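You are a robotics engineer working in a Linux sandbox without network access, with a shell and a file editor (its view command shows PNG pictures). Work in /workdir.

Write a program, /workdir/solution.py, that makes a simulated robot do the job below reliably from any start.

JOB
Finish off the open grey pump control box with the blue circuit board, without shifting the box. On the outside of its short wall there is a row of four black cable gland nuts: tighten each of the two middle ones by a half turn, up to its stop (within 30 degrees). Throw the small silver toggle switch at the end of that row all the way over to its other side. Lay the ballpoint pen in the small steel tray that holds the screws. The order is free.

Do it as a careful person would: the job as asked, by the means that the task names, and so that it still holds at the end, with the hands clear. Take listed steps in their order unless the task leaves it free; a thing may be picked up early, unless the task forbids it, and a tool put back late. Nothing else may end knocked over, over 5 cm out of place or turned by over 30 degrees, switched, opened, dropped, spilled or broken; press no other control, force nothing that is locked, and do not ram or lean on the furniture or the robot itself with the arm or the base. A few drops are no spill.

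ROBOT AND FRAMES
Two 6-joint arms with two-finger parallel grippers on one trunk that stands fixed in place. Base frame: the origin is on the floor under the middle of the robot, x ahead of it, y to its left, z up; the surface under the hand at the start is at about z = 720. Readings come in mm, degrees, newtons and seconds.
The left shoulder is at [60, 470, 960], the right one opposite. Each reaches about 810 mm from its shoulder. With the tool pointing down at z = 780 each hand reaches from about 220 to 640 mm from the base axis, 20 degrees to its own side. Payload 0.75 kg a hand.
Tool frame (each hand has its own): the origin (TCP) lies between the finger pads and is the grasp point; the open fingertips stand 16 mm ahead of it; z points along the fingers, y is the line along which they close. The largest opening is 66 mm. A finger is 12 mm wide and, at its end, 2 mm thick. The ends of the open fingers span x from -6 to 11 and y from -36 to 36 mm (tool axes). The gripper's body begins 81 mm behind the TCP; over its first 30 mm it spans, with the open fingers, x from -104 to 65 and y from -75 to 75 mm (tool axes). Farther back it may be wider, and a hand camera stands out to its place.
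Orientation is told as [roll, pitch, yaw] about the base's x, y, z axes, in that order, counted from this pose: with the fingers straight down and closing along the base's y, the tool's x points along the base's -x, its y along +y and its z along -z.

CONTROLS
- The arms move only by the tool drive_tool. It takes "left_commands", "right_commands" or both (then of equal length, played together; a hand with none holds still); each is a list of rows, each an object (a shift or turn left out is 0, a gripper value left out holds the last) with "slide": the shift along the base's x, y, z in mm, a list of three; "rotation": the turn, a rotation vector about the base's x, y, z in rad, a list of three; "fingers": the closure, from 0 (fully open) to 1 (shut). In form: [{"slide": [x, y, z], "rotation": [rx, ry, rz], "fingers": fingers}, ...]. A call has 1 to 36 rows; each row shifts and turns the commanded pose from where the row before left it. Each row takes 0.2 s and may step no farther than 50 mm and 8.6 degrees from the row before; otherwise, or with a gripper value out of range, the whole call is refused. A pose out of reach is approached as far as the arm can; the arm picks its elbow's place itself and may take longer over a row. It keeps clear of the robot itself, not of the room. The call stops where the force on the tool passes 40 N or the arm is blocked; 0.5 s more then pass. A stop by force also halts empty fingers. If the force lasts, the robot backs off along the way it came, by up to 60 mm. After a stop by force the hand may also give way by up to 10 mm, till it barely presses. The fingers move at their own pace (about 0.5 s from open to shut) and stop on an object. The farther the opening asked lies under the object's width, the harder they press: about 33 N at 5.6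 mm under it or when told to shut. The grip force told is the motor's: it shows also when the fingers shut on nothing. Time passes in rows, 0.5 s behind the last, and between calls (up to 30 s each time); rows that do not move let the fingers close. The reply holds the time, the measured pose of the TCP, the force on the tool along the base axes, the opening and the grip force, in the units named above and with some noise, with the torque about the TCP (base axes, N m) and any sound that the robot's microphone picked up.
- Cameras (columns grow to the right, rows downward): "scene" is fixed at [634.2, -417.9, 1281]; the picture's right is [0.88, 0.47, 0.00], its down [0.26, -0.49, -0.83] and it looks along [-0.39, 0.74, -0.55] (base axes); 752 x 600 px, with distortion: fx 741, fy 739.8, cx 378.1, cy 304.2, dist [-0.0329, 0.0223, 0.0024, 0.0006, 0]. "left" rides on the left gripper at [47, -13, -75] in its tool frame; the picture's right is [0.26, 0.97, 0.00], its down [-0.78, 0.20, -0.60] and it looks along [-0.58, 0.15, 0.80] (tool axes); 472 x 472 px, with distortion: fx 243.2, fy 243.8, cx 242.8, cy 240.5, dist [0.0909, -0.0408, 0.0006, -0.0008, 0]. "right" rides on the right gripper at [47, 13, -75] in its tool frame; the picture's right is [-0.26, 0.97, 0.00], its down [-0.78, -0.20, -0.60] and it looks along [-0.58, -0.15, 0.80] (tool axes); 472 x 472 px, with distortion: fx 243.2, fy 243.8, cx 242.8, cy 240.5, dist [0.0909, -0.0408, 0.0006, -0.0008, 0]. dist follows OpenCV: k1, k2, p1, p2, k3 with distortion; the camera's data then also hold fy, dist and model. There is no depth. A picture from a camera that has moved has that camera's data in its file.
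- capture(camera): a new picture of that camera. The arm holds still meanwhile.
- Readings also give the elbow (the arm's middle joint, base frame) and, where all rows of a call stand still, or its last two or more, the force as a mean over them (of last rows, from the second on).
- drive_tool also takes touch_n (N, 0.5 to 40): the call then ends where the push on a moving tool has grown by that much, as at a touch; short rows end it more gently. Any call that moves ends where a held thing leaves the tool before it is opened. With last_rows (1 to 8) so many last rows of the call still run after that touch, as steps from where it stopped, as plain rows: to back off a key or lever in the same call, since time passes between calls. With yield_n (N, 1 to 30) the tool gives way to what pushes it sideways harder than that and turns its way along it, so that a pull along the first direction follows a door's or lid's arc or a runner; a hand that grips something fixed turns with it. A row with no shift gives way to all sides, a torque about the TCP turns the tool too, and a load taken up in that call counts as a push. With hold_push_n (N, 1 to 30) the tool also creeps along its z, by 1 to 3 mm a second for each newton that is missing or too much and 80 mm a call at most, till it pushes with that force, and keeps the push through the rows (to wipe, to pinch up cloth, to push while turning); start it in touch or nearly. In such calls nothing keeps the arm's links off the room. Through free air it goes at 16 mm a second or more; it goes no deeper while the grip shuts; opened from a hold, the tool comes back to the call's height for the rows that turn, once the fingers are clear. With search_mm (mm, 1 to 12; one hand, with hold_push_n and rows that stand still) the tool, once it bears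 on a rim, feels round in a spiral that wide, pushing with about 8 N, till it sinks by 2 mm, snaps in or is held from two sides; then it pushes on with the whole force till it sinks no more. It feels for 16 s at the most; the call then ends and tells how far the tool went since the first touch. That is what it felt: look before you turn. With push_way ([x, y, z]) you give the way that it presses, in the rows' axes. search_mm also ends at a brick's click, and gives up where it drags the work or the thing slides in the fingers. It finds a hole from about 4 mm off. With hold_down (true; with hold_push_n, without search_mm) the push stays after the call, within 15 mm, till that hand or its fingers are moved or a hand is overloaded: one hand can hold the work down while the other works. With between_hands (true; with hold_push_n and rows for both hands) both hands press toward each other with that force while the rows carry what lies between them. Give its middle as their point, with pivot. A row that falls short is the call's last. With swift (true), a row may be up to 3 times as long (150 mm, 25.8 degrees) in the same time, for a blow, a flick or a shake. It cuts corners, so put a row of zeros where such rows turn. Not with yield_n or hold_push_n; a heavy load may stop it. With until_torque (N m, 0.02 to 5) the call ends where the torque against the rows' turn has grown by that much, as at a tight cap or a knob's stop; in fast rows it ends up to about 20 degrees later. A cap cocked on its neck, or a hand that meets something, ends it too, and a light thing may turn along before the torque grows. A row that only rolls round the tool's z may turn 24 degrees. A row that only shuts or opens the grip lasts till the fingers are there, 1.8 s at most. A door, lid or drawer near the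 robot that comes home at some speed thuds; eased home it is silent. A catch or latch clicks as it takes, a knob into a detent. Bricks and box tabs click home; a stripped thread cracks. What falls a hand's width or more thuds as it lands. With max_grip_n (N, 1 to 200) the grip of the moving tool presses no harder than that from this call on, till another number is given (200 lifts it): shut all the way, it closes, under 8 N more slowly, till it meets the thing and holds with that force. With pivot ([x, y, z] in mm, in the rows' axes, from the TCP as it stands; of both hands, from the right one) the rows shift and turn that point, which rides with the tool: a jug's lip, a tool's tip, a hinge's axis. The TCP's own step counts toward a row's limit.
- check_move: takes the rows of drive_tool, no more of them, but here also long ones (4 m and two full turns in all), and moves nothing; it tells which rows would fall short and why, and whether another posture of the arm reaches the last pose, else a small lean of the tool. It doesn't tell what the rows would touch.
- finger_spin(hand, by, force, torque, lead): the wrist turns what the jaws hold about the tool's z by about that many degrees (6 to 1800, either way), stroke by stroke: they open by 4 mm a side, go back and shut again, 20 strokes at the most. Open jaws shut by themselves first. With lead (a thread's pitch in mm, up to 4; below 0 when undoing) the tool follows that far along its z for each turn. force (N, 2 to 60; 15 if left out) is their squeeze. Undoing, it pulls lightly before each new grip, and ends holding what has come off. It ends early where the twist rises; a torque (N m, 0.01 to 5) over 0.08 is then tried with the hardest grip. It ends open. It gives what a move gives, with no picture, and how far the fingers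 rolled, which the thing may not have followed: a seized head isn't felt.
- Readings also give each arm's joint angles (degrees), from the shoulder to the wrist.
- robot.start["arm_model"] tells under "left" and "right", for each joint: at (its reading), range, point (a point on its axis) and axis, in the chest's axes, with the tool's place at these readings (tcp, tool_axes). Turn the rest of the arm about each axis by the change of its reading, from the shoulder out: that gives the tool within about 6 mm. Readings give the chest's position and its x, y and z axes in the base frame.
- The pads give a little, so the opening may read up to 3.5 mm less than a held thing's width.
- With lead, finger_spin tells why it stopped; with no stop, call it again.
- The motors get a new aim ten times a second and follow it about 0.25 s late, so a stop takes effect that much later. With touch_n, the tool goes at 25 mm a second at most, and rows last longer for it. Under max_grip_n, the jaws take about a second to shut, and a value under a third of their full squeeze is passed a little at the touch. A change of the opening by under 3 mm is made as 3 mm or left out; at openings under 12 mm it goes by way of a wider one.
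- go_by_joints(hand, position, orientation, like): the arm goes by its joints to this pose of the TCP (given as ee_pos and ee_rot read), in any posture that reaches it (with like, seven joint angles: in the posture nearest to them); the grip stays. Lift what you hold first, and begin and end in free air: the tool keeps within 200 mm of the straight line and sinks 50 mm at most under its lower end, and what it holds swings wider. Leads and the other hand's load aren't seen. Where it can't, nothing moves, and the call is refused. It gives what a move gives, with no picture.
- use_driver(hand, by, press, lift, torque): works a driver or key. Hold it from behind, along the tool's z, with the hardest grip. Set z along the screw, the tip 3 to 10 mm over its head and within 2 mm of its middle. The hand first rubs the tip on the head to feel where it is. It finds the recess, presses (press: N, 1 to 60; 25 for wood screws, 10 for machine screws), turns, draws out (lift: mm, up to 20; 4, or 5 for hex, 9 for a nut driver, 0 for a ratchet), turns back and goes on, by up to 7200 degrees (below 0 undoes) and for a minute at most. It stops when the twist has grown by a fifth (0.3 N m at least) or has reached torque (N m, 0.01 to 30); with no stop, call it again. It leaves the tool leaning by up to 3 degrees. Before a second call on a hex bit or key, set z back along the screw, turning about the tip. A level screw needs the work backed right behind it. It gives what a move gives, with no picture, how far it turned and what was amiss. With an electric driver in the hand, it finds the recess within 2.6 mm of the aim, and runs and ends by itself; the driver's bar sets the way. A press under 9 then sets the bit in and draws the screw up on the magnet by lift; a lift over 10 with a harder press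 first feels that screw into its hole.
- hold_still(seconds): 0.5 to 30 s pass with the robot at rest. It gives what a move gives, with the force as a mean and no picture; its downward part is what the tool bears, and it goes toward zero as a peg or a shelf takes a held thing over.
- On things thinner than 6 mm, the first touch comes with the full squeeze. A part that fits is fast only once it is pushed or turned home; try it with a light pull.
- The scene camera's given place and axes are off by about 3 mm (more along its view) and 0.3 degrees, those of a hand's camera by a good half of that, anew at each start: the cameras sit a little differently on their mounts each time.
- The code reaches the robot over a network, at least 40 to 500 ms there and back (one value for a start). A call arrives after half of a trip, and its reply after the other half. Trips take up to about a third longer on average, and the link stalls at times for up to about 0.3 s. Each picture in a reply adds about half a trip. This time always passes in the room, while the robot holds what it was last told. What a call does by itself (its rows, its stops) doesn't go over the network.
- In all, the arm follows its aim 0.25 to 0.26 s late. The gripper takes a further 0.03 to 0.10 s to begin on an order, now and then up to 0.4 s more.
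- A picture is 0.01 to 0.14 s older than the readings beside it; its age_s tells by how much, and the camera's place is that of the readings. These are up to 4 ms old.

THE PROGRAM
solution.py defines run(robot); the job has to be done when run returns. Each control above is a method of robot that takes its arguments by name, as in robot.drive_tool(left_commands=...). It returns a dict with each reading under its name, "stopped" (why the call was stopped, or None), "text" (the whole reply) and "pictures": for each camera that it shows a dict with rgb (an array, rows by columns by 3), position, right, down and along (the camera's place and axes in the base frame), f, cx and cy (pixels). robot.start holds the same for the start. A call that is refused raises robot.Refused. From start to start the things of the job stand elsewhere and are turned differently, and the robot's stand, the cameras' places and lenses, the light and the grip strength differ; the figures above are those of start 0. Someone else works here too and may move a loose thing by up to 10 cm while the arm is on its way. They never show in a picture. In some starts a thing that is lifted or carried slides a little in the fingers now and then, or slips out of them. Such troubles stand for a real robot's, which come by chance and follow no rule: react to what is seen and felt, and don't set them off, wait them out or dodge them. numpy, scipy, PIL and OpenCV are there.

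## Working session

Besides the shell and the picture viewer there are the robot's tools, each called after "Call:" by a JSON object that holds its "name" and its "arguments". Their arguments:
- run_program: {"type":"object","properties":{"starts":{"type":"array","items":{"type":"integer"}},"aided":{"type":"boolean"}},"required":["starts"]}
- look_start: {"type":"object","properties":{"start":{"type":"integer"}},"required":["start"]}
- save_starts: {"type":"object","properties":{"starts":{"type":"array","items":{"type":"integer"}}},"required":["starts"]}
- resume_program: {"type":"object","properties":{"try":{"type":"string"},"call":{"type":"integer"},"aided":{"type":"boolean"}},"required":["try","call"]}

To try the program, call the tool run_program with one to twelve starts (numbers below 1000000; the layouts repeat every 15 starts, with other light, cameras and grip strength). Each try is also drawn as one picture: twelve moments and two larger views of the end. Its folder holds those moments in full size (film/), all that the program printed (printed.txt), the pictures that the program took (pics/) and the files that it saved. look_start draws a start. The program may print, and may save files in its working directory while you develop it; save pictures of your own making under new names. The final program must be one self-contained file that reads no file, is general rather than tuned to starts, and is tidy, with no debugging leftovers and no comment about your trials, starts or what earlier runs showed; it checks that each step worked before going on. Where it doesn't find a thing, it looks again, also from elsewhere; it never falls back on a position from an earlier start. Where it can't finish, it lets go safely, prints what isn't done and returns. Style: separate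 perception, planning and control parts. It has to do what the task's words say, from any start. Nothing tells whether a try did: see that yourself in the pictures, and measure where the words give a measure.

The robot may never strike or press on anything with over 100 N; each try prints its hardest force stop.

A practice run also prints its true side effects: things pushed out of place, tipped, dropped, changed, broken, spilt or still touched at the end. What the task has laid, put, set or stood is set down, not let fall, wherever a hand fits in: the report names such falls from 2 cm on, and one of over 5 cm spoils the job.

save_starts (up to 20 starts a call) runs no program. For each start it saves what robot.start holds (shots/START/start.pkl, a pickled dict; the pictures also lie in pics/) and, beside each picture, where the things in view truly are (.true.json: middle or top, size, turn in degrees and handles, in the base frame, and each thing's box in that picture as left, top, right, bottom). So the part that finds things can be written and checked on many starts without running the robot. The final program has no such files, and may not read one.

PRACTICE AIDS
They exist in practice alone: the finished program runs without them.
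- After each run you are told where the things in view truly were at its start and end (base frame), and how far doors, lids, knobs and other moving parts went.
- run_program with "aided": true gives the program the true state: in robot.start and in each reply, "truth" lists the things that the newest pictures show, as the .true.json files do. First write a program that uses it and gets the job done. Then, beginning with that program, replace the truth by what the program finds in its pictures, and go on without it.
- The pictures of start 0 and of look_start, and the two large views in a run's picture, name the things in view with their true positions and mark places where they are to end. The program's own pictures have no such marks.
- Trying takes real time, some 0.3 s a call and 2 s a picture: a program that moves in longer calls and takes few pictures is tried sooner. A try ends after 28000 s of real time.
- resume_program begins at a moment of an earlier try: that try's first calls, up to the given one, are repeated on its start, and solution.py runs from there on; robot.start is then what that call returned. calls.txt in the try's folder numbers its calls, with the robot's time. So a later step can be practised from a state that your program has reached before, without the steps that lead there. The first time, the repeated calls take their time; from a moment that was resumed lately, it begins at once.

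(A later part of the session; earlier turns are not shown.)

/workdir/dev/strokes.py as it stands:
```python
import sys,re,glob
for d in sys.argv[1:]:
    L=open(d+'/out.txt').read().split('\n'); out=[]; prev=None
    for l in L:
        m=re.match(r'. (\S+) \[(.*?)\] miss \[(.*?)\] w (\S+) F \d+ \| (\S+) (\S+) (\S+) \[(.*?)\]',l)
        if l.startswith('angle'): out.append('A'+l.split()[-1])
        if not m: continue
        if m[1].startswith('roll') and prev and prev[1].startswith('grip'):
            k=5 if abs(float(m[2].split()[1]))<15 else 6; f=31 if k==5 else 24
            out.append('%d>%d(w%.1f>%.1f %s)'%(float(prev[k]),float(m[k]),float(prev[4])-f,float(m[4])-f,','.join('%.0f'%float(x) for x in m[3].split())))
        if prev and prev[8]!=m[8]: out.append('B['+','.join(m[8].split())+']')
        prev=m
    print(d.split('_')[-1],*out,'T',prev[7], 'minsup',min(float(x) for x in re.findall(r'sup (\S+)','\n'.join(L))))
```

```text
truly, at the end (base frame, mm): ballpoint pen middle [234.0, 43.0, 736.0], turned -94.0 degrees; screw tray middle [252.0, 58.0, 728.0], turned -16.0 degrees; pump gland nut middle [554.0, 20.0, 767.0], turned to 180.0 degrees (shut 0.0, open 180.0); solar gland nut middle [565.0, 54.0, 767.0], turned to 180.0 degrees (shut 0.0, open 180.0); mode switch middle [572.0, 97.0, 772.0], turned to 25.0 degrees (shut -25.0, open 25.0); plus array plug middle [469.0, -321.0, 729.0], turned 0.0 degrees; W fork lug middle [498.0, 355.0, 724.0], turned -33.0 degrees; black array lead middle [467.0, 282.0, 723.0]; V fork lug middle [530.0, 355.0, 724.0], turned -27.0 degrees; P+ fork lug middle [525.0, -455.0, 724.0], turned 114.0 degrees; P- fork lug middle [463.0, 626.0, 724.0], turned -5.0 degrees; U fork lug middle [562.0, 355.0, 724.0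], turned -22.0 degrees; red array lead middle [490.0, -593.0, 723.0]
truly, parts that move: pump gland nut turns from 0 (shut) to 180 (open) degrees: 0 at the start, 0 to 180 on the way, 180 at the end; solar gland nut turns from 0 (shut) to 180 (open) degrees: 0 at the start, 0 to 180 on the way, 180 at the end; mode switch turns from -25 (shut) to 25 (open) degrees: -25 at the start, -25 to 25 on the way, 25 at the end; battery gland nut turns from 0 (shut) to 180 (open) degrees: 0 at the start, 0 to 0 on the way, 0 at the end; sensor gland nut turns from 0 (shut) to 180 (open) degrees: 0 at the start, 0 to 0 on the way, 0 at the end; B+ terminal screw turns from 0 (shut) to 360 (open) degrees: 0 at the start, 0 to 0 on the way, 0 at the end; B- terminal screw turns from 0 (shut) to 360 (open) degrees: 0 at the start, 0 to 0 on the way, 0 at the end; WELL terminal screw turns from 0 (shut) to 360 (open) degrees: 0 at the start, 0 to 0 on the way, 0 at the end

start 225: the program ran to its end; ended at 453 s after 192 calls; force stops 0; side effects: none; picture: runs/030_start225/film.png
truly, at the start (base frame, mm): ballpoint pen middle [414.0, 47.0, 724.0], turned 154.0 degrees; screw tray middle [382.0, 266.0, 728.0], turned 27.0 degrees; pump gland nut middle [592.0, 57.0, 767.0], turned to 0.0 degrees (shut 0.0, open 180.0); solar gland nut middle [602.0, 92.0, 767.0], turned to 0.0 degrees (shut 0.0, open 180.0); mode switch middle [606.0, 135.0, 784.0], turned to -25.0 degrees (shut -25.0, open 25.0); knurled cover screw middle [370.0, 297.0, 728.0], turned 76.0 degrees; knurled cover screw middle [380.0, 277.0, 728.0], turned 76.0 degrees; knurled cover screw middle [391.0, 256.0, 728.0], turned 76.0 degrees; knurled cover screw middle [402.0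, 236.0, 728.0], turned 76.0 degrees; black array lead middle [517.0, 332.0, 723.0]; W fork lug middle [548.0, 405.0, 724.0], turned -33.0 degrees; V fork lug middle [580.0, 405.0, 724.0], turned -27.0 degrees; sensor gland nut middle [589.0, 26.0, 767.0], turned to 0.0 degrees (shut 0.0, open 180.0); minus array plug middle [551.0, -30.0, 729.0], turned 171.0 degrees; U fork lug middle [612.0, 405.0, 724.0], turned -22.0 degrees; battery gland nut middle [609.0, 116.0, 767.0], turned to 0.0 degrees (shut 0.0, open 180.0)
truly, at the end (base frame, mm): ballpoint pen middle [380.0, 244.0, 735.0], turned -49.0 degrees; screw tray middle [383.0, 265.0, 728.0], turned 27.0 degrees; pump gland nut middle [597.0, 57.0, 767.0], turned to 179.9 degrees (shut 0.0, open 180.0); solar gland nut middle [606.0, 91.0, 767.0], turned to 180.0 degrees (shut 0.0, open 180.0); mode switch middle [611.0, 134.0, 772.0], turned to 25.0 degrees (shut -25.0, open 25.0); knurled cover screw middle [370.0, 297.0, 728.0], turned 76.0 degrees; knurled cover screw middle [381.0, 276.0, 728.0], turned 76.0 degrees; knurled cover screw middle [392.0, 256.0, 728.0], turned 76.0 degrees; knurled cover screw middle [402.0, 235.0, 728.0], turned 76.0 degrees; black array lead middle [517.0, 332.0, 723.0]; W fork lug middle [548.0, 405.0, 724.0], turned -33.0 degrees; plus array plug middle [518.0, -271.0, 729.0], turned 0.0 degrees; red array lead middle [540.0, -543.0, 723.0]; P+ fork lug middle [575.0, -405.0, 724.0], turned 114.0 degrees
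truly, parts that move: pump gland nut turns from 0 (shut) to 180 (open) degrees: 0 at the start, 0 to 180 on the way, 179.9 at the end; solar gland nut turns from 0 (shut) to 180 (open) degrees: 0 at the start, 0 to 180 on the way, 180 at the end; mode switch turns from -25 (shut) to 25 (open) degrees: -25 at the start, -25 to 25 on the way, 25 at the end; sensor gland nut turns from 0 (shut) to 180 (open) degrees: 0 at the start, 0 to 0 on the way, 0 at the end; battery gland nut turns from 0 (shut) to 180 (open) degrees: 0 at the start, 0 to 0 on the way, 0 at the end; speed knob turns from 0 (shut) to 270 (open) degrees: 0 at the start, 0 to 0 on the way, 0 at the end; timer knob turns from 0 (shut) to 270 (open) degrees: 0 at the start, 0 to 0 on the way, 0 at the end; W terminal screw turns from 0 (shut) to 360 (open) degrees: 0 at the start, 0 to 0 on the way, 0 at the end

start 231: the program ran to its end; ended at 382 s after 188 calls; force stops 0; side effects: none; picture: runs/030_start231/film.png
truly, at the start (base frame, mm): ballpoint pen middle [223.0, -68.0, 724.0], turned 53.0 degrees; screw tray middle [345.0, 100.0, 728.0], turned -178.0 degrees; pump gland nut middle [530.0, -166.0, 767.0], turned to 0.0 degrees (shut 0.0, open 180.0); solar gland nut middle [561.0, -148.0, 767.0], turned to 0.0 degrees (shut 0.0, open 180.0); mode switch middle [595.0, -121.0, 784.0], turned to -25.0 degrees (shut -25.0, open 25.0); knurled cover screw middle [341.0, 113.0, 728.0], turned -130.0 degrees; knurled cover screw middle [340.0, 136.0, 728.0], turned -130.0 degrees; knurled cover screw middle [342.0, 90.0, 728.0], turned -130.0 degrees; knurled cover screw middle [343.0, 67.0, 728.0], turned -130.0 degrees; sensor gland nut middle [506.0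, -186.0, 767.0], turned to 0.0 degrees (shut 0.0, open 180.0); minus array plug middle [440.0, -199.0, 729.0], turned 127.0 degrees; plus array plug middle [246.0, -346.0, 729.0], turned -45.0 degrees; speed knob middle [552.0, -285.0, 773.0], turned to 0.0 degrees (shut 0.0, open 270.0); timer knob middle [570.0, -312.0, 773.0], turned to 0.0 degrees (shut 0.0, open 270.0); U terminal screw middle [595.0, -212.0, 766.0], turned to 0.0 degrees (shut 0.0, open 360.0); battery gland nut middle [583.0, -136.0, 767.0], turned to 0.0 degrees (shut 0.0, open 180.0)
truly, at the end (base frame, mm): ballpoint pen middle [359.0, 118.0, 735.0], turned 107.0 degrees; screw tray middle [345.0, 101.0, 728.0], turned -178.0 degrees; pump gland nut middle [530.0, -166.0, 767.0], turned to 180.0 degrees (shut 0.0, open 180.0); solar gland nut middle [561.0, -148.0, 767.0], turned to 180.0 degrees (shut 0.0, open 180.0); mode switch middle [595.0, -121.0, 772.0], turned to 25.0 degrees (shut -25.0, open 25.0); plus array plug middle [246.0, -346.0, 729.0], turned -45.0 degrees; fuse carrier middle [335.0, -653.0, 799.0], turned -135.0 degrees; P+ fork lug middle [191.0, -481.0, 724.0], turned 69.0 degrees; terminal screwdriver middle [219.0, -554.0, 732.0], turned -43.0 degrees; isolator switch middle [238.0, -702.0, 794.0], turned to 0.0 degrees (shut 0.0, open 90.0); control box cover middle [504.0, -464.0, 731.0], turned -145.0 degrees; speed knob middle [552.0, -285.0, 773.0], turned to 0.0 degrees (shut 0.0, open 270.0); timer knob middle [570.0, -312.0, 773.0], turned to 0.0 degrees (shut 0.0, open 270.0); minus array plug middle [440.0, -199.0, 729.0], turned 127.0 degrees; red array lead middle [68.0, -553.0, 723.0]; sensor gland nut middle [506.0, -186.0, 767.0], turned to 0.0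 degrees (shut 0.0, open 180.0)
truly, parts that move: pump gland nut turns from 0 (shut) to 180 (open) degrees: 0 at the start, 0 to 180 on the way, 180 at the end; solar gland nut turns from 0 (shut) to 180 (open) degrees: 0 at the start, 0 to 180 on the way, 180 at the end; mode switch turns from -25 (shut) to 25 (open) degrees: -25 at the start, -25 to 25 on the way, 25 at the end; sensor gland nut turns from 0 (shut) to 180 (open) degrees: 0 at the start, 0 to 0 on the way, 0 at the end; speed knob turns from 0 (shut) to 270 (open) degrees: 0 at the start, 0 to 0 on the way, 0 at the end; timer knob turns from 0 (shut) to 270 (open) degrees: 0 at the start, 0 to 0 on the way, 0 at the end; U terminal screw turns from 0 (shut) to 360 (open) degrees: 0 at the start, 0 to 0 on the way, 0 at the end; battery gland nut turns from 0 (shut) to 180 (open) degrees: 0 at the start, 0 to 0 on the way, 0 at the end

start 233: the program ran to its end; ended at 374 s after 173 calls; force stops 0; side effects: none; picture: runs/030_start233/film.png
truly, at the start (base frame, mm): ballpoint pen middle [282.0, 59.0, 724.0], turned -16.0 degrees; screw tray middle [506.0, 45.0, 728.0], turned 121.0 degrees; pump gland nut middle [530.0, -166.0, 767.0], turned to 0.0 degrees (shut 0.0, open 180.0); solar gland nut middle [561.0, -148.0, 767.0], turned to 0.0 degrees (shut 0.0, open 180.0); mode switch middle [595.0, -121.0, 784.0], turned to -25.0 degrees (shut -25.0, open 25.0); knurled cover screw middle [476.0, 31.0, 728.0], turned 169.0 degrees; knurled cover screw middle [496.0, 43.0, 728.0], turned 169.0 degrees; knurled cover screw middle [515.0, 55.0, 728.0], turned 169.0 degrees; knurled cover screw middle [535.0, 67.0, 728.0], turned 169.0 degrees; sensor gland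 nut middle [506.0, -186.0, 767.0], turned to 0.0 degrees (shut 0.0, open 180.0); minus array plug middle [440.0, -199.0, 729.0], turned 127.0 degrees; plus array plug middle [246.0, -346.0, 729.0], turned -45.0 degrees; TANK terminal screw middle [542.0, -247.0, 766.0], turned to 0.0 degrees (shut 0.0, open 360.0); COM2 terminal screw middle [550.0, -242.0, 766.0], turned to 0.0 degrees (shut 0.0, open 360.0); COM1 terminal screw middle [558.0, -236.0, 766.0], turned to 0.0 degrees (shut 0.0, open 360.0); speed knob middle [552.0, -285.0, 773.0], turned to 0.0 degrees (shut 0.0, open 270.0)
truly, at the end (base frame, mm): ballpoint pen middle [496.0, 22.0, 736.0], turned -163.0 degrees; screw tray middle [506.0, 45.0, 728.0], turned 121.0 degrees; pump gland nut middle [530.0, -167.0, 767.0], turned to 180.0 degrees (shut 0.0, open 180.0); solar gland nut middle [561.0, -149.0, 767.0], turned to 180.0 degrees (shut 0.0, open 180.0); mode switch middle [594.0, -122.0, 772.0], turned to 25.0 degrees (shut -25.0, open 25.0); plus array plug middle [246.0, -346.0, 729.0], turned -45.0 degrees; fuse carrier middle [335.0, -653.0, 799.0], turned -135.0 degrees; P+ fork lug middle [191.0, -481.0, 724.0], turned 69.0 degrees; terminal screwdriver middle [219.0, -554.0, 732.0], turned -43.0 degrees; isolator switch middle [238.0, -702.0, 794.0], turned to 0.0 degrees (shut 0.0, open 90.0); control box cover middle [504.0, -464.0, 731.0], turned -145.0 degrees; minus array plug middle [440.0, -199.0, 729.0], turned 127.0 degrees; TANK terminal screw middle [542.0, -248.0, 766.0], turned to 0.0 degrees (shut 0.0, open 360.0); red array lead middle [68.0, -553.0, 723.0]; COM2 terminal screw middle [550.0, -243.0, 766.0], turned to 0.0 degrees (shut 0.0, open 360.0); sensor gland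 nut middle [506.0, -187.0, 767.0], turned to 0.0 degrees (shut 0.0, open 180.0)
truly, parts that move: pump gland nut turns from 0 (shut) to 180 (open) degrees: 0 at the start, 0 to 180 on the way, 180 at the end; solar gland nut turns from 0 (shut) to 180 (open) degrees: 0 at the start, 0 to 180 on the way, 180 at the end; mode switch turns from -25 (shut) to 25 (open) degrees: -25 at the start, -25 to 25 on the way, 25 at the end; sensor gland nut turns from 0 (shut) to 180 (open) degrees: 0 at the start, 0 to 0 on the way, 0 at the end; TANK terminal screw turns from 0 (shut) to 360 (open) degrees: 0 at the start, 0 to 0 on the way, 0 at the end; COM2 terminal screw turns from 0 (shut) to 360 (open) degrees: 0 at the start, 0 to 0 on the way, 0 at the end; COM1 terminal screw turns from 0 (shut) to 360 (open) degrees: 0 at the start, 0 to 0 on the way, 0 at the end; speed knob turns from 0 (shut) to 270 (open) degrees: 0 at the start, 0 to 0 on the way, 0 at the end

start 237: the program ran to its end; ended at 433 s after 186 calls; force stops 0; side effects: none; picture: runs/030_start237/film.png
truly, at the start (base frame, mm): ballpoint pen middle [356.0, -64.0, 724.0], turned 74.0 degrees; screw tray middle [350.0, 91.0, 728.0], turned 61.0 degrees; pump gland nut middle [592.0, 57.0, 767.0], turned to 0.0 degrees (shut 0.0, open 180.0); solar gland nut middle [602.0, 92.0, 767.0], turned to 0.0 degrees (shut 0.0, open 180.0); mode switch middle [606.0, 135.0, 784.0], turned to -25.0 degrees (shut -25.0, open 25.0); knurled cover screw middle [363.0, 88.0, 728.0], turned 109.0 degrees; knurled cover screw middle [383.0, 77.0, 728.0], turned 109.0 degrees; knurled cover screw middle [343.0, 99.0, 728.0], turned 109.0 degrees; knurled cover screw middle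 [323.0, 110.0, 728.0], turned 109.0 degrees; minus array plug middle [551.0, -30.0, 729.0], turned 171.0 degrees; sensor gland nut middle [589.0, 26.0, 767.0], turned to 0.0 degrees (shut 0.0, open 180.0); black array lead middle [517.0, 332.0, 723.0]; plus array plug middle [518.0, -271.0, 729.0], turned 0.0 degrees; W fork lug middle [548.0, 405.0, 724.0], turned -33.0 degrees; V fork lug middle [580.0, 405.0, 724.0], turned -27.0 degrees; battery gland nut middle [609.0, 116.0, 767.0], turned to 0.0 degrees (shut 0.0, open 180.0)
truly, at the end (base frame, mm): ballpoint pen middle [326.0, 95.0, 736.0], turned 135.0 degrees; screw tray middle [350.0, 91.0, 728.0], turned 61.0 degrees; pump gland nut middle [598.0, 65.0, 767.0], turned to 180.0 degrees (shut 0.0, open 180.0); solar gland nut middle [609.0, 99.0, 767.0], turned to 177.2 degrees (shut 0.0, open 180.0); mode switch middle [614.0, 142.0, 772.0], turned to 25.0 degrees (shut -25.0, open 25.0); black array lead middle [517.0, 332.0, 723.0]; W fork lug middle [548.0, 405.0, 724.0], turned -33.0 degrees; plus array plug middle [518.0, -271.0, 729.0], turned 0.0 degrees; red array lead middle [540.0, -543.0, 723.0]; V fork lug middle [580.0, 405.0, 724.0], turned -27.0 degrees; P+ fork lug middle [575.0, -405.0, 724.0], turned 114.0 degrees; U fork lug middle [612.0, 405.0, 724.0], turned -22.0 degrees; knurled cover screw middle [323.0, 110.0, 728.0], turned 109.0 degrees
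truly, parts that move: pump gland nut turns from 0 (shut) to 180 (open) degrees: 0 at the start, 0 to 180 on the way, 180 at the end; solar gland nut turns from 0 (shut) to 180 (open) degrees: 0 at the start, 0 to 177.2 on the way, 177.2 at the end; mode switch turns from -25 (shut) to 25 (open) degrees: -25 at the start, -25 to 25 on the way, 25 at the end; sensor gland nut turns from 0 (shut) to 180 (open) degrees: 0 at the start, 0 to 0 on the way, 0 at the end; battery gland nut turns from 0 (shut) to 180 (open) degrees: 0 at the start, 0 to 0 on the way, 0 at the end; speed knob turns from 0 (shut) to 270 (open) degrees: 0 at the start, 0 to 0 on the way, 0 at the end; timer knob turns from 0 (shut) to 270 (open) degrees: 0 at the start, 0 to 0 on the way, 0 at the end; W terminal screw turns from 0 (shut) to 360 (open) degrees: 0 at the start, 0 to 0 on the way, 0 at the end

start 238: the program ran to its end; ended at 479 s after 192 calls; force stops 0; side effects: none; picture: runs/030_start238/film.png
truly, at the start (base frame, mm): ballpoint pen middle [227.0, -241.0, 724.0], turned -59.0 degrees; screw tray middle [361.0, 92.0, 728.0], turned 126.0 degrees; pump gland nut middle [542.0, -93.0, 767.0], turned to 0.0 degrees (shut 0.0, open 180.0); solar gland nut middle [552.0, -58.0, 767.0], turned to 0.0 degrees (shut 0.0, open 180.0); mode switch middle [556.0, -15.0, 784.0], turned to -25.0 degrees (shut -25.0, open 25.0); plus array plug middle [468.0, -421.0, 729.0], turned 0.0 degrees; minus array plug middle [501.0, -180.0, 729.0], turned 171.0 degrees; sensor gland nut middle [539.0, -124.0, 767.0], turned to 0.0 degrees (shut 0.0, open 180.0); TANK terminal screw middle [608.0, -141.0, 766.0], turned to 0.0 degrees (shut 0.0, open 360.0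); speed knob middle [642.0, -161.0, 773.0], turned to 0.0 degrees (shut 0.0, open 270.0); COM2 terminal screw middle [610.0, -132.0, 766.0], turned to 0.0 degrees (shut 0.0, open 360.0); knurled cover screw middle [351.0, 89.0, 728.0], turned 175.0 degrees; knurled cover screw middle [369.0, 102.0, 728.0], turned 175.0 degrees; COM1 terminal screw middle [612.0, -123.0, 766.0], turned to 0.0 degrees (shut 0.0, open 360.0); knurled cover screw middle [332.0, 75.0, 728.0], turned 175.0 degrees; knurled cover screw middle [388.0, 116.0, 728.0], turned 175.0 degrees
truly, at the end (base frame, mm): ballpoint pen middle [387.0, 97.0, 736.0], turned -130.0 degrees; screw tray middle [361.0, 92.0, 728.0], turned 126.0 degrees; pump gland nut middle [545.0, -85.0, 767.0], turned to 180.0 degrees (shut 0.0, open 180.0); solar gland nut middle [556.0, -51.0, 767.0], turned to 180.0 degrees (shut 0.0, open 180.0); mode switch middle [561.0, -8.0, 772.0], turned to 25.0 degrees (shut -25.0, open 25.0); plus array plug middle [468.0, -421.0, 729.0], turned 0.0 degrees; W fork lug middle [498.0, 255.0, 724.0], turned -33.0 degrees; P+ fork lug middle [525.0, -555.0, 724.0], turned 114.0 degrees; V fork lug middle [530.0, 255.0, 724.0], turned -27.0 degrees; black array lead middle [467.0, 182.0, 723.0]; minus array plug middle [501.0, -180.0, 729.0], turned 171.0 degrees; knurled cover screw middle [388.0, 116.0, 728.0], turned 175.0 degrees
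truly, parts that move: pump gland nut turns from 0 (shut) to 180 (open) degrees: 0 at the start, 0 to 180 on the way, 180 at the end; solar gland nut turns from 0 (shut) to 180 (open) degrees: 0 at the start, 0 to 180 on the way, 180 at the end; mode switch turns from -25 (shut) to 25 (open) degrees: -25 at the start, -25 to 25 on the way, 25 at the end; sensor gland nut turns from 0 (shut) to 180 (open) degrees: 0 at the start, 0 to 0 on the way, 0 at the end; TANK terminal screw turns from 0 (shut) to 360 (open) degrees: 0 at the start, 0 to 0 on the way, -0 at the end; speed knob turns from 0 (shut) to 270 (open) degrees: 0 at the start, 0 to 0 on the way, 0 at the end; COM2 terminal screw turns from 0 (shut) to 360 (open) degrees: 0 at the start, 0 to 0 on the way, -0 at the end; COM1 terminal screw turns from 0 (shut) to 360 (open) degrees: 0 at the start, 0 to 0 on the way, -0 at the end

start 229: the program ran to its end; ended at 422 s after 187 calls; force stops 0; side effects: none; picture: runs/030_start229/film.png
truly, at the start (base frame, mm): ballpoint pen middle [565.0, -188.0, 724.0], turned 41.0 degrees; screw tray middle [319.0, 46.0, 728.0], turned -167.0 degrees; pump gland nut middle [590.0, 177.0, 767.0], turned to 0.0 degrees (shut 0.0, open 180.0); solar gland nut middle [572.0, 208.0, 767.0], turned to 0.0 degrees (shut 0.0, open 180.0); mode switch middle [545.0, 241.0, 784.0], turned to -25.0 degrees (shut -25.0, open 25.0); black array lead middle [342.0, 318.0, 723.0]; battery gland nut middle [561.0, 230.0, 767.0], turned to 0.0 degrees (shut 0.0, open 180.0); knurled cover screw middle [308.0, 80.0, 728.0], turned -119.0 degrees; knurled cover screw middle [313.0, 58.0, 728.0], turned -119.0 degrees; W fork lug middle [313.0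, 391.0, 724.0], turned 12.0 degrees; knurled cover screw middle [318.0, 35.0, 728.0], turned -119.0 degrees; V fork lug middle [336.0, 414.0, 724.0], turned 18.0 degrees; sensor gland nut middle [610.0, 153.0, 767.0], turned to 0.0 degrees (shut 0.0, open 180.0); B+ terminal screw middle [613.0, 280.0, 766.0], turned to 0.0 degrees (shut 0.0, open 360.0); B- terminal screw middle [618.0, 272.0, 766.0], turned to 0.0 degrees (shut 0.0, open 360.0); knurled cover screw middle [323.0, 13.0, 728.0], turned -119.0 degrees
truly, at the end (base frame, mm): ballpoint pen middle [329.0, 72.0, 736.0], turned 117.0 degrees; screw tray middle [319.0, 46.0, 728.0], turned -167.0 degrees; pump gland nut middle [588.0, 182.0, 767.0], turned to 180.0 degrees (shut 0.0, open 180.0); solar gland nut middle [571.0, 213.0, 767.0], turned to 180.0 degrees (shut 0.0, open 180.0); mode switch middle [544.0, 247.0, 772.0], turned to 25.0 degrees (shut -25.0, open 25.0); W fork lug middle [313.0, 391.0, 724.0], turned 12.0 degrees; V fork lug middle [336.0, 414.0, 724.0], turned 18.0 degrees; U fork lug middle [358.0, 436.0, 724.0], turned 23.0 degrees; black array lead middle [342.0, 318.0, 723.0]; blue pump wire middle [323.0, 574.0, 723.0]; brown pump wire middle [341.0, 571.0, 723.0]; yellow pump wire middle [306.0, 577.0, 723.0]; battery gland nut middle [560.0, 235.0, 767.0], turned to 0.0 degrees (shut 0.0, open 180.0); B+ terminal screw middle [613.0, 284.0, 766.0], turned to 0.0 degrees (shut 0.0, open 360.0)
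truly, parts that move: pump gland nut turns from 0 (shut) to 180 (open) degrees: 0 at the start, 0 to 180 on the way, 180 at the end; solar gland nut turns from 0 (shut) to 180 (open) degrees: 0 at the start, 0 to 180 on the way, 180 at the end; mode switch turns from -25 (shut) to 25 (open) degrees: -25 at the start, -25 to 25 on the way, 25 at the end; battery gland nut turns from 0 (shut) to 180 (open) degrees: 0 at the start, 0 to 0 on the way, 0 at the end; sensor gland nut turns from 0 (shut) to 180 (open) degrees: 0 at the start, 0 to 0 on the way, 0 at the end; B+ terminal screw turns from 0 (shut) to 360 (open) degrees: 0 at the start, 0 to 0 on the way, 0 at the end; B- terminal screw turns from 0 (shut) to 360 (open) degrees: 0 at the start, 0 to 0 on the way, 0 at the end; COM1 terminal screw turns from 0 (shut) to 360 (open) degrees: 0 at the start, 0 to 0 on the way, 0 at the end

start 235: the program ran to its end; ended at 498 s after 187 calls; force stops 0; side effects: none; picture: runs/030_start235/film.png
truly, at the start (base frame, mm): ballpoint pen middle [351.0, -136.0, 724.0], turned 103.0 degrees; screw tray middle [418.0, 122.0, 728.0], turned 1.0 degrees; pump gland nut middle [592.0, 57.0, 767.0], turned to 0.0 degrees (shut 0.0, open 180.0); solar gland nut middle [602.0, 92.0, 767.0], turned to 0.0 degrees (shut 0.0, open 180.0); mode switch middle [606.0, 135.0, 784.0], turned to -25.0 degrees (shut -25.0, open 25.0); knurled cover screw middle [421.0, 155.0, 728.0], turned 50.0 degrees; knurled cover screw middle [422.0, 86.0, 728.0], turned 50.0 degrees; knurled cover screw middle [421.0, 132.0, 728.0], turned 50.0 degrees; knurled cover screw middle [422.0, 109.0, 728.0], turned 50.0 degrees; minus array plug middle [551.0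, -30.0, 729.0], turned 171.0 degrees; black array lead middle [517.0, 332.0, 723.0]; sensor gland nut middle [589.0, 26.0, 767.0], turned to 0.0 degrees (shut 0.0, open 180.0); battery gland nut middle [609.0, 116.0, 767.0], turned to 0.0 degrees (shut 0.0, open 180.0); plus array plug middle [518.0, -271.0, 729.0], turned 0.0 degrees; W fork lug middle [548.0, 405.0, 724.0], turned -33.0 degrees; V fork lug middle [580.0, 405.0, 724.0], turned -27.0 degrees
truly, at the end (base frame, mm): ballpoint pen middle [407.0, 139.0, 735.0], turned 78.0 degrees; screw tray middle [418.0, 122.0, 728.0], turned 1.0 degrees; pump gland nut middle [598.0, 56.0, 767.0], turned to 180.0 degrees (shut 0.0, open 180.0); solar gland nut middle [608.0, 91.0, 767.0], turned to 180.0 degrees (shut 0.0, open 180.0); mode switch middle [612.0, 134.0, 772.0], turned to 25.0 degrees (shut -25.0, open 25.0); black array lead middle [517.0, 332.0, 723.0]; plus array plug middle [518.0, -271.0, 729.0], turned 0.0 degrees; red array lead middle [540.0, -543.0, 723.0]; P+ fork lug middle [575.0, -405.0, 724.0], turned 114.0 degrees; knurled cover screw middle [421.0, 155.0, 728.0], turned 50.0 degrees; knurled cover screw middle [421.0, 132.0, 728.0], turned 50.0 degrees
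truly, parts that move: pump gland nut turns from 0 (shut) to 180 (open) degrees: 0 at the start, 0 to 180 on the way, 180 at the end; solar gland nut turns from 0 (shut) to 180 (open) degrees: 0 at the start, 0 to 180 on the way, 180 at the end; mode switch turns from -25 (shut) to 25 (open) degrees: -25 at the start, -25 to 25 on the way, 25 at the end; sensor gland nut turns from 0 (shut) to 180 (open) degrees: 0 at the start, 0 to 0 on the way, 0 at the end; battery gland nut turns from 0 (shut) to 180 (open) degrees: 0 at the start, 0 to 0 on the way, 0 at the end; speed knob turns from 0 (shut) to 270 (open) degrees: 0 at the start, 0 to 0 on the way, 0 at the end; timer knob turns from 0 (shut) to 270 (open) degrees: 0 at the start, 0 to 0 on the way, 0 at the end; V terminal screw turns from 0 (shut) to 360 (open) degrees: 0 at the start, 0 to 0 on the way, 0 at the end

start 246: the program ran to its end; ended at 406 s after 187 calls; force stops 0; side effects: none; picture: runs/030_start246/film.png
truly, at the start (base frame, mm): ballpoint pen middle [223.0, -68.0, 724.0], turned 53.0 degrees; screw tray middle [345.0, 100.0, 728.0], turned -178.0 degrees; pump gland nut middle [530.0, -166.0, 767.0], turned to 0.0 degrees (shut 0.0, open 180.0); solar gland nut middle [561.0, -148.0, 767.0], turned to 0.0 degrees (shut 0.0, open 180.0); mode switch middle [595.0, -121.0, 784.0], turned to -25.0 degrees (shut -25.0, open 25.0); speed knob middle [552.0, -285.0, 773.0], turned to 0.0 degrees (shut 0.0, open 270.0); timer knob middle [570.0, -312.0, 773.0], turned to 0.0 degrees (shut 0.0, open 270.0); TANK terminal screw middle [542.0, -247.0, 766.0], turned to 0.0 degrees (shut 0.0, open 360.0); COM2 terminal screw middle [550.0, -242.0, 766.0],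 turned to 0.0 degrees (shut 0.0, open 360.0); COM1 terminal screw middle [558.0, -236.0, 766.0], turned to 0.0 degrees (shut 0.0, open 360.0); WELL terminal screw middle [566.0, -231.0, 766.0], turned to 0.0 degrees (shut 0.0, open 360.0); sensor gland nut middle [506.0, -186.0, 767.0], turned to 0.0 degrees (shut 0.0, open 180.0); W terminal screw middle [579.0, -222.0, 766.0], turned to 0.0 degrees (shut 0.0, open 360.0); V terminal screw middle [587.0, -217.0, 766.0], turned to 0.0 degrees (shut 0.0, open 360.0); U terminal screw middle [595.0, -212.0, 766.0], turned to 0.0 degrees (shut 0.0, open 360.0); minus array plug middle [440.0, -199.0, 729.0], turned 127.0 degrees
truly, at the end (base frame, mm): ballpoint pen middle [360.0, 119.0, 735.0], turned 108.0 degrees; screw tray middle [345.0, 100.0, 728.0], turned -178.0 degrees; pump gland nut middle [528.0, -171.0, 767.0], turned to 180.0 degrees (shut 0.0, open 180.0); solar gland nut middle [559.0, -152.0, 767.0], turned to 180.0 degrees (shut 0.0, open 180.0); mode switch middle [592.0, -124.0, 772.0], turned to 25.0 degrees (shut -25.0, open 25.0); plus array plug middle [246.0, -346.0, 729.0], turned -45.0 degrees; fuse carrier middle [335.0, -653.0, 799.0], turned -135.0 degrees; P+ fork lug middle [191.0, -481.0, 724.0], turned 69.0 degrees; terminal screwdriver middle [219.0, -554.0, 732.0], turned -43.0 degrees; isolator switch middle [238.0, -702.0, 794.0], turned to 0.0 degrees (shut 0.0, open 90.0); control box cover middle [504.0, -464.0, 731.0], turned -145.0 degrees; speed knob middle [553.0, -290.0, 773.0], turned to 0.0 degrees (shut 0.0, open 270.0); timer knob middle [571.0, -316.0, 773.0], turned to 0.0 degrees (shut 0.0, open 270.0); minus array plug middle [440.0, -199.0, 729.0], turned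 127.0 degrees; red array lead middle [68.0, -553.0, 723.0]; sensor gland nut middle [504.0, -191.0, 767.0], turned to 0.0 degrees (shut 0.0, open 180.0)
truly, parts that move: pump gland nut turns from 0 (shut) to 180 (open) degrees: 0 at the start, 0 to 180 on the way, 180 at the end; solar gland nut turns from 0 (shut) to 180 (open) degrees: 0 at the start, 0 to 180 on the way, 180 at the end; mode switch turns from -25 (shut) to 25 (open) degrees: -25 at the start, -25 to 25 on the way, 25 at the end; speed knob turns from 0 (shut) to 270 (open) degrees: 0 at the start, 0 to 0 on the way, 0 at the end; timer knob turns from 0 (shut) to 270 (open) degrees: 0 at the start, 0 to 0 on the way, 0 at the end; TANK terminal screw turns from 0 (shut) to 360 (open) degrees: 0 at the start, 0 to 0 on the way, -0 at the end; COM2 terminal screw turns from 0 (shut) to 360 (open) degrees: 0 at the start, 0 to 0 on the way, 0 at the end; COM1 terminal screw turns from 0 (shut) to 360 (open) degrees: 0 at the start, 0 to 0 on the way, 0 at the end
```

```bash
cd /workdir; for s in runs/030_*; do echo $s $(grep -E "FAIL" $s/out.txt | sort | uniq -c) $(grep -c stopped $s/out.txt); done
```

```text
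runs/030_start216 2 FAIL the pen is not seen where it should be 0
runs/030_start222 0
runs/030_start223 2
runs/030_start224 1
runs/030_start225 1
runs/030_start229 0
runs/030_start231 0
runs/030_start233 2
runs/030_start235 2
runs/030_start237 1
runs/030_start238 1
runs/030_start246 0
```

```bash
cd /workdir; python3 dev/strokes.py runs/030_start{224,222,237,223,246,229,216} | sed -E 's/[0-9]+>[0-9]+\(w1[0-9]\.[0-9]>[^)]*\) //g; s/A[0-9None]+ //g' | cut -c1-430; cat > dev/shifts.py <<'EOF'
import sys,re,glob,collections,numpy as np
np.set_printoptions(suppress=True,precision=2)
for pat in sys.argv[1:]:
    S=collections.defaultdict(list); tot=[]; ds=sorted(glob.glob(f'/workdir/runs/{pat}'))
    for d in ds:
        prev=None
        for l in open(d+'/out.txt'):
            m=re.match(r'. (\S+) \[(.*?)\] miss \[(.*?)\] w (\S+) F \d+ \| (\S+) (\S+) (\S+) \[(.*?)\]',l)
            if not m: continue
            b=np.array(m[8].split(),float)[:2]
            if prev:
                big=abs(float(m[2].split()[1]))<15; f=31 if big else 24; k=5 if big else 6; key=m[1]
                if '_stroke' in key:
                    key+=' big' if big else ' small'
                    key+=' shut' if float(m[4])-f<7 else ' open'
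                    if 'roll' in key and 'shut' in key and float(m[k])>176: key+=' STOP'
                S[key].append(b-pb)
            prev,pb=m,b
        tot.append(round(float(np.linalg.norm(pb))))
    print(pat,tot)
    for k,v in sorted(S.items()):
        v=np.array(v)
        if np.abs(v).sum()>=.15*len(ds): print('  %-45s n%3d  per run: mean %s  abs %.2f'%(k,len(v),v.sum(0)/len(ds),np.linalg.norm(v,axis=1).sum()/len(ds)))
EOF
python3 dev/shifts.py '02[1258]_*' '030_*'
```

```text
start224 0>66(w2.6>3.2 -1,-1,-2) B[1,2,0] 67>139(w2.6>3.2 -0,-1,-1) B[2,3,0] 133>180(w2.3>3.2 0,-2,0) B[5,5,2] B[4,5,0] 0>28(w2.7>2.1 -0,-2,-1) B[5,4,0] B[5,3,0] 27>78(w1.5>1.8 -1,-0,-2) B[8,6,0] 78>137(w2.1>1.5 -0,-0,-2) B[10,9,0] 138>180(w2.4>3.3 -0,-1,-2) B[13,11,0] T 25.0 minsup 0.44
start222 0>65(w2.0>2.3 0,-2,0) 65>126(w2.3>2.6 -0,-2,-0) B[1,0,0] 126>180(w2.6>3.6 -0,-2,-1) B[2,0,0] 0>22(w2.2>1.3 -0,-2,-1) B[3,0,0] B[3,1,0] 20>95(w2.2>2.2 0,-1,-2) B[6,0,0] B[6,-1,0] 90>138(w2.2>1.9 0,-2,-3) B[9,1,0] 138>180(w2.2>3.8 1,-2,-1) B[10,4,0] T 25.0 minsup 0.52
start237 0>66(w1.8>1.2 0,-4,-1) B[1,0,0] B[1,-1,0] 66>128(w2.1>1.8 -0,-4,1) 126>180(w2.6>3.2 -0,-3,-2) B[2,-1,0] 0>18(w1.8>1.5 -0,-2,-1) 18>78(w2.4>2.1 -1,-2,-3) B[3,2,0] 78>137(w2.1>2.4 -0,-2,-2) B[5,3,0] 138>177(w2.1>3.5 0,-1,-1) B[7,7,1] B[7,7,0] T 25.0 minsup 0.51
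start223 0>71(w2.2>1.1 -1,0,-0) B[1,1,0] 72>127(w1.5>1.7 0,1,1) B[1,2,0] 127>180(w2.4>2.8 0,2,2) 0>19(w1.8>1.6 1,2,1) 19>76(w2.2>1.8 -1,3,-0) B[2,4,0] 78>148(w2.4>1.8 0,2,-0) B[3,6,0] 145>180(w1.8>3.2 0,2,1) B[4,7,0] T 25.0 minsup 0.51
start246 0>23(w3.9>3.6 1,-0,0) B[-1,-2,0] 20>81(w1.7>2.1 -1,-0,0) 81>141(w2.0>2.8 0,-0,1) 141>180(w2.1>5.1 0,-0,1) 0>29(w2.3>2.9 0,-0,-0) 29>89(w1.9>2.9 0,0,1) 89>149(w2.5>3.6 0,0,-0) B[-1,-3,0] 149>180(w2.0>4.4 2,-1,0) B[-2,-4,0] T 25.0 minsup 0.36
start229 0>78(w2.6>2.9 1,-1,-0) 77>139(w3.9>2.6 -1,-1,-1) B[0,2,0] 137>180(w3.9>3.6 -0,-2,1) 1>31(w2.6>2.2 -0,0,-1) B[0,3,0] 25>90(w2.6>2.2 0,0,0) 85>149(w2.2>2.2 -0,-1,-0) 144>180(w2.2>3.8 -1,-2,-2) B[-1,5,0] T 25.0 minsup 0.42
start216 0>25(w3.6>3.6 0,-0,-0) 24>79(w3.2>2.3 -0,0,0) B[0,-1,0] B[0,0,0] 78>141(w2.0>2.9 -0,1,1) B[0,-1,0] 141>180(w2.6>5.2 1,0,2) 0>27(w3.2>3.5 2,0,-0) 27>88(w2.2>3.5 2,-0,-1) B[-1,-2,0] 88>150(w1.9>3.2 2,-1,-1) B[-1,-3,0] 150>180(w1.9>4.2 1,1,1) T 25.0 minsup 0.33
02[1258]_* [2, 2, 1, 7, 0, 2, 1, 1, 1, 1, 4, 0, 0, 1, 1, 4, 3, 1, 1, 1, 1, 0, 1, 1, 1, 1, 2, 0, 3, 3, 4, 3, 1, 3, 1, 1]
  grip<_stroke big open                         n113  per run: mean [ 0.11 -0.28]  abs 0.33
  grip<_stroke small open                       n155  per run: mean [ 0.   -0.11]  abs 0.19
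  grip<_stroke small shut                       n155  per run: mean [0.14 0.08]  abs 0.30
  roll_towards<_stroke big open                 n113  per run: mean [0.06 0.11]  abs 0.13
  roll_towards<_stroke big shut                 n151  per run: mean [0.06 0.06]  abs 0.28
  roll_towards<_stroke big shut STOP            n 74  per run: mean [0.19 0.03]  abs 0.36
  roll_towards<_stroke small shut               n213  per run: mean [0.22 0.33]  abs 1.01
  roll_towards<_stroke small shut STOP          n 81  per run: mean [0.11 0.11]  abs 0.23
030_* [3, 11, 8, 17, 5, 5, 0, 1, 6, 10, 8, 4]
  grip<_stroke big open                         n 41  per run: mean [-0.17 -0.17]  abs 0.27
  grip<_stroke big shut                         n 40  per run: mean [0. 0.]  abs 0.17
  grip<_stroke small open                       n 48  per run: mean [-0.25 -0.42]  abs 0.52
  grip<_stroke small shut                       n 48  per run: mean [ 0.17 -0.08]  abs 0.42
  roll_towards<_stroke big shut                 n 28  per run: mean [0.67 0.25]  abs 1.44
  roll_towards<_stroke big shut STOP            n 12  per run: mean [0.42 0.25]  abs 0.55
  roll_towards<_stroke small shut               n 36  per run: mean [2.25 1.42]  abs 3.37
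  roll_towards<_stroke small shut STOP          n 12  per run: mean [0.67 1.33]  abs 1.63
```

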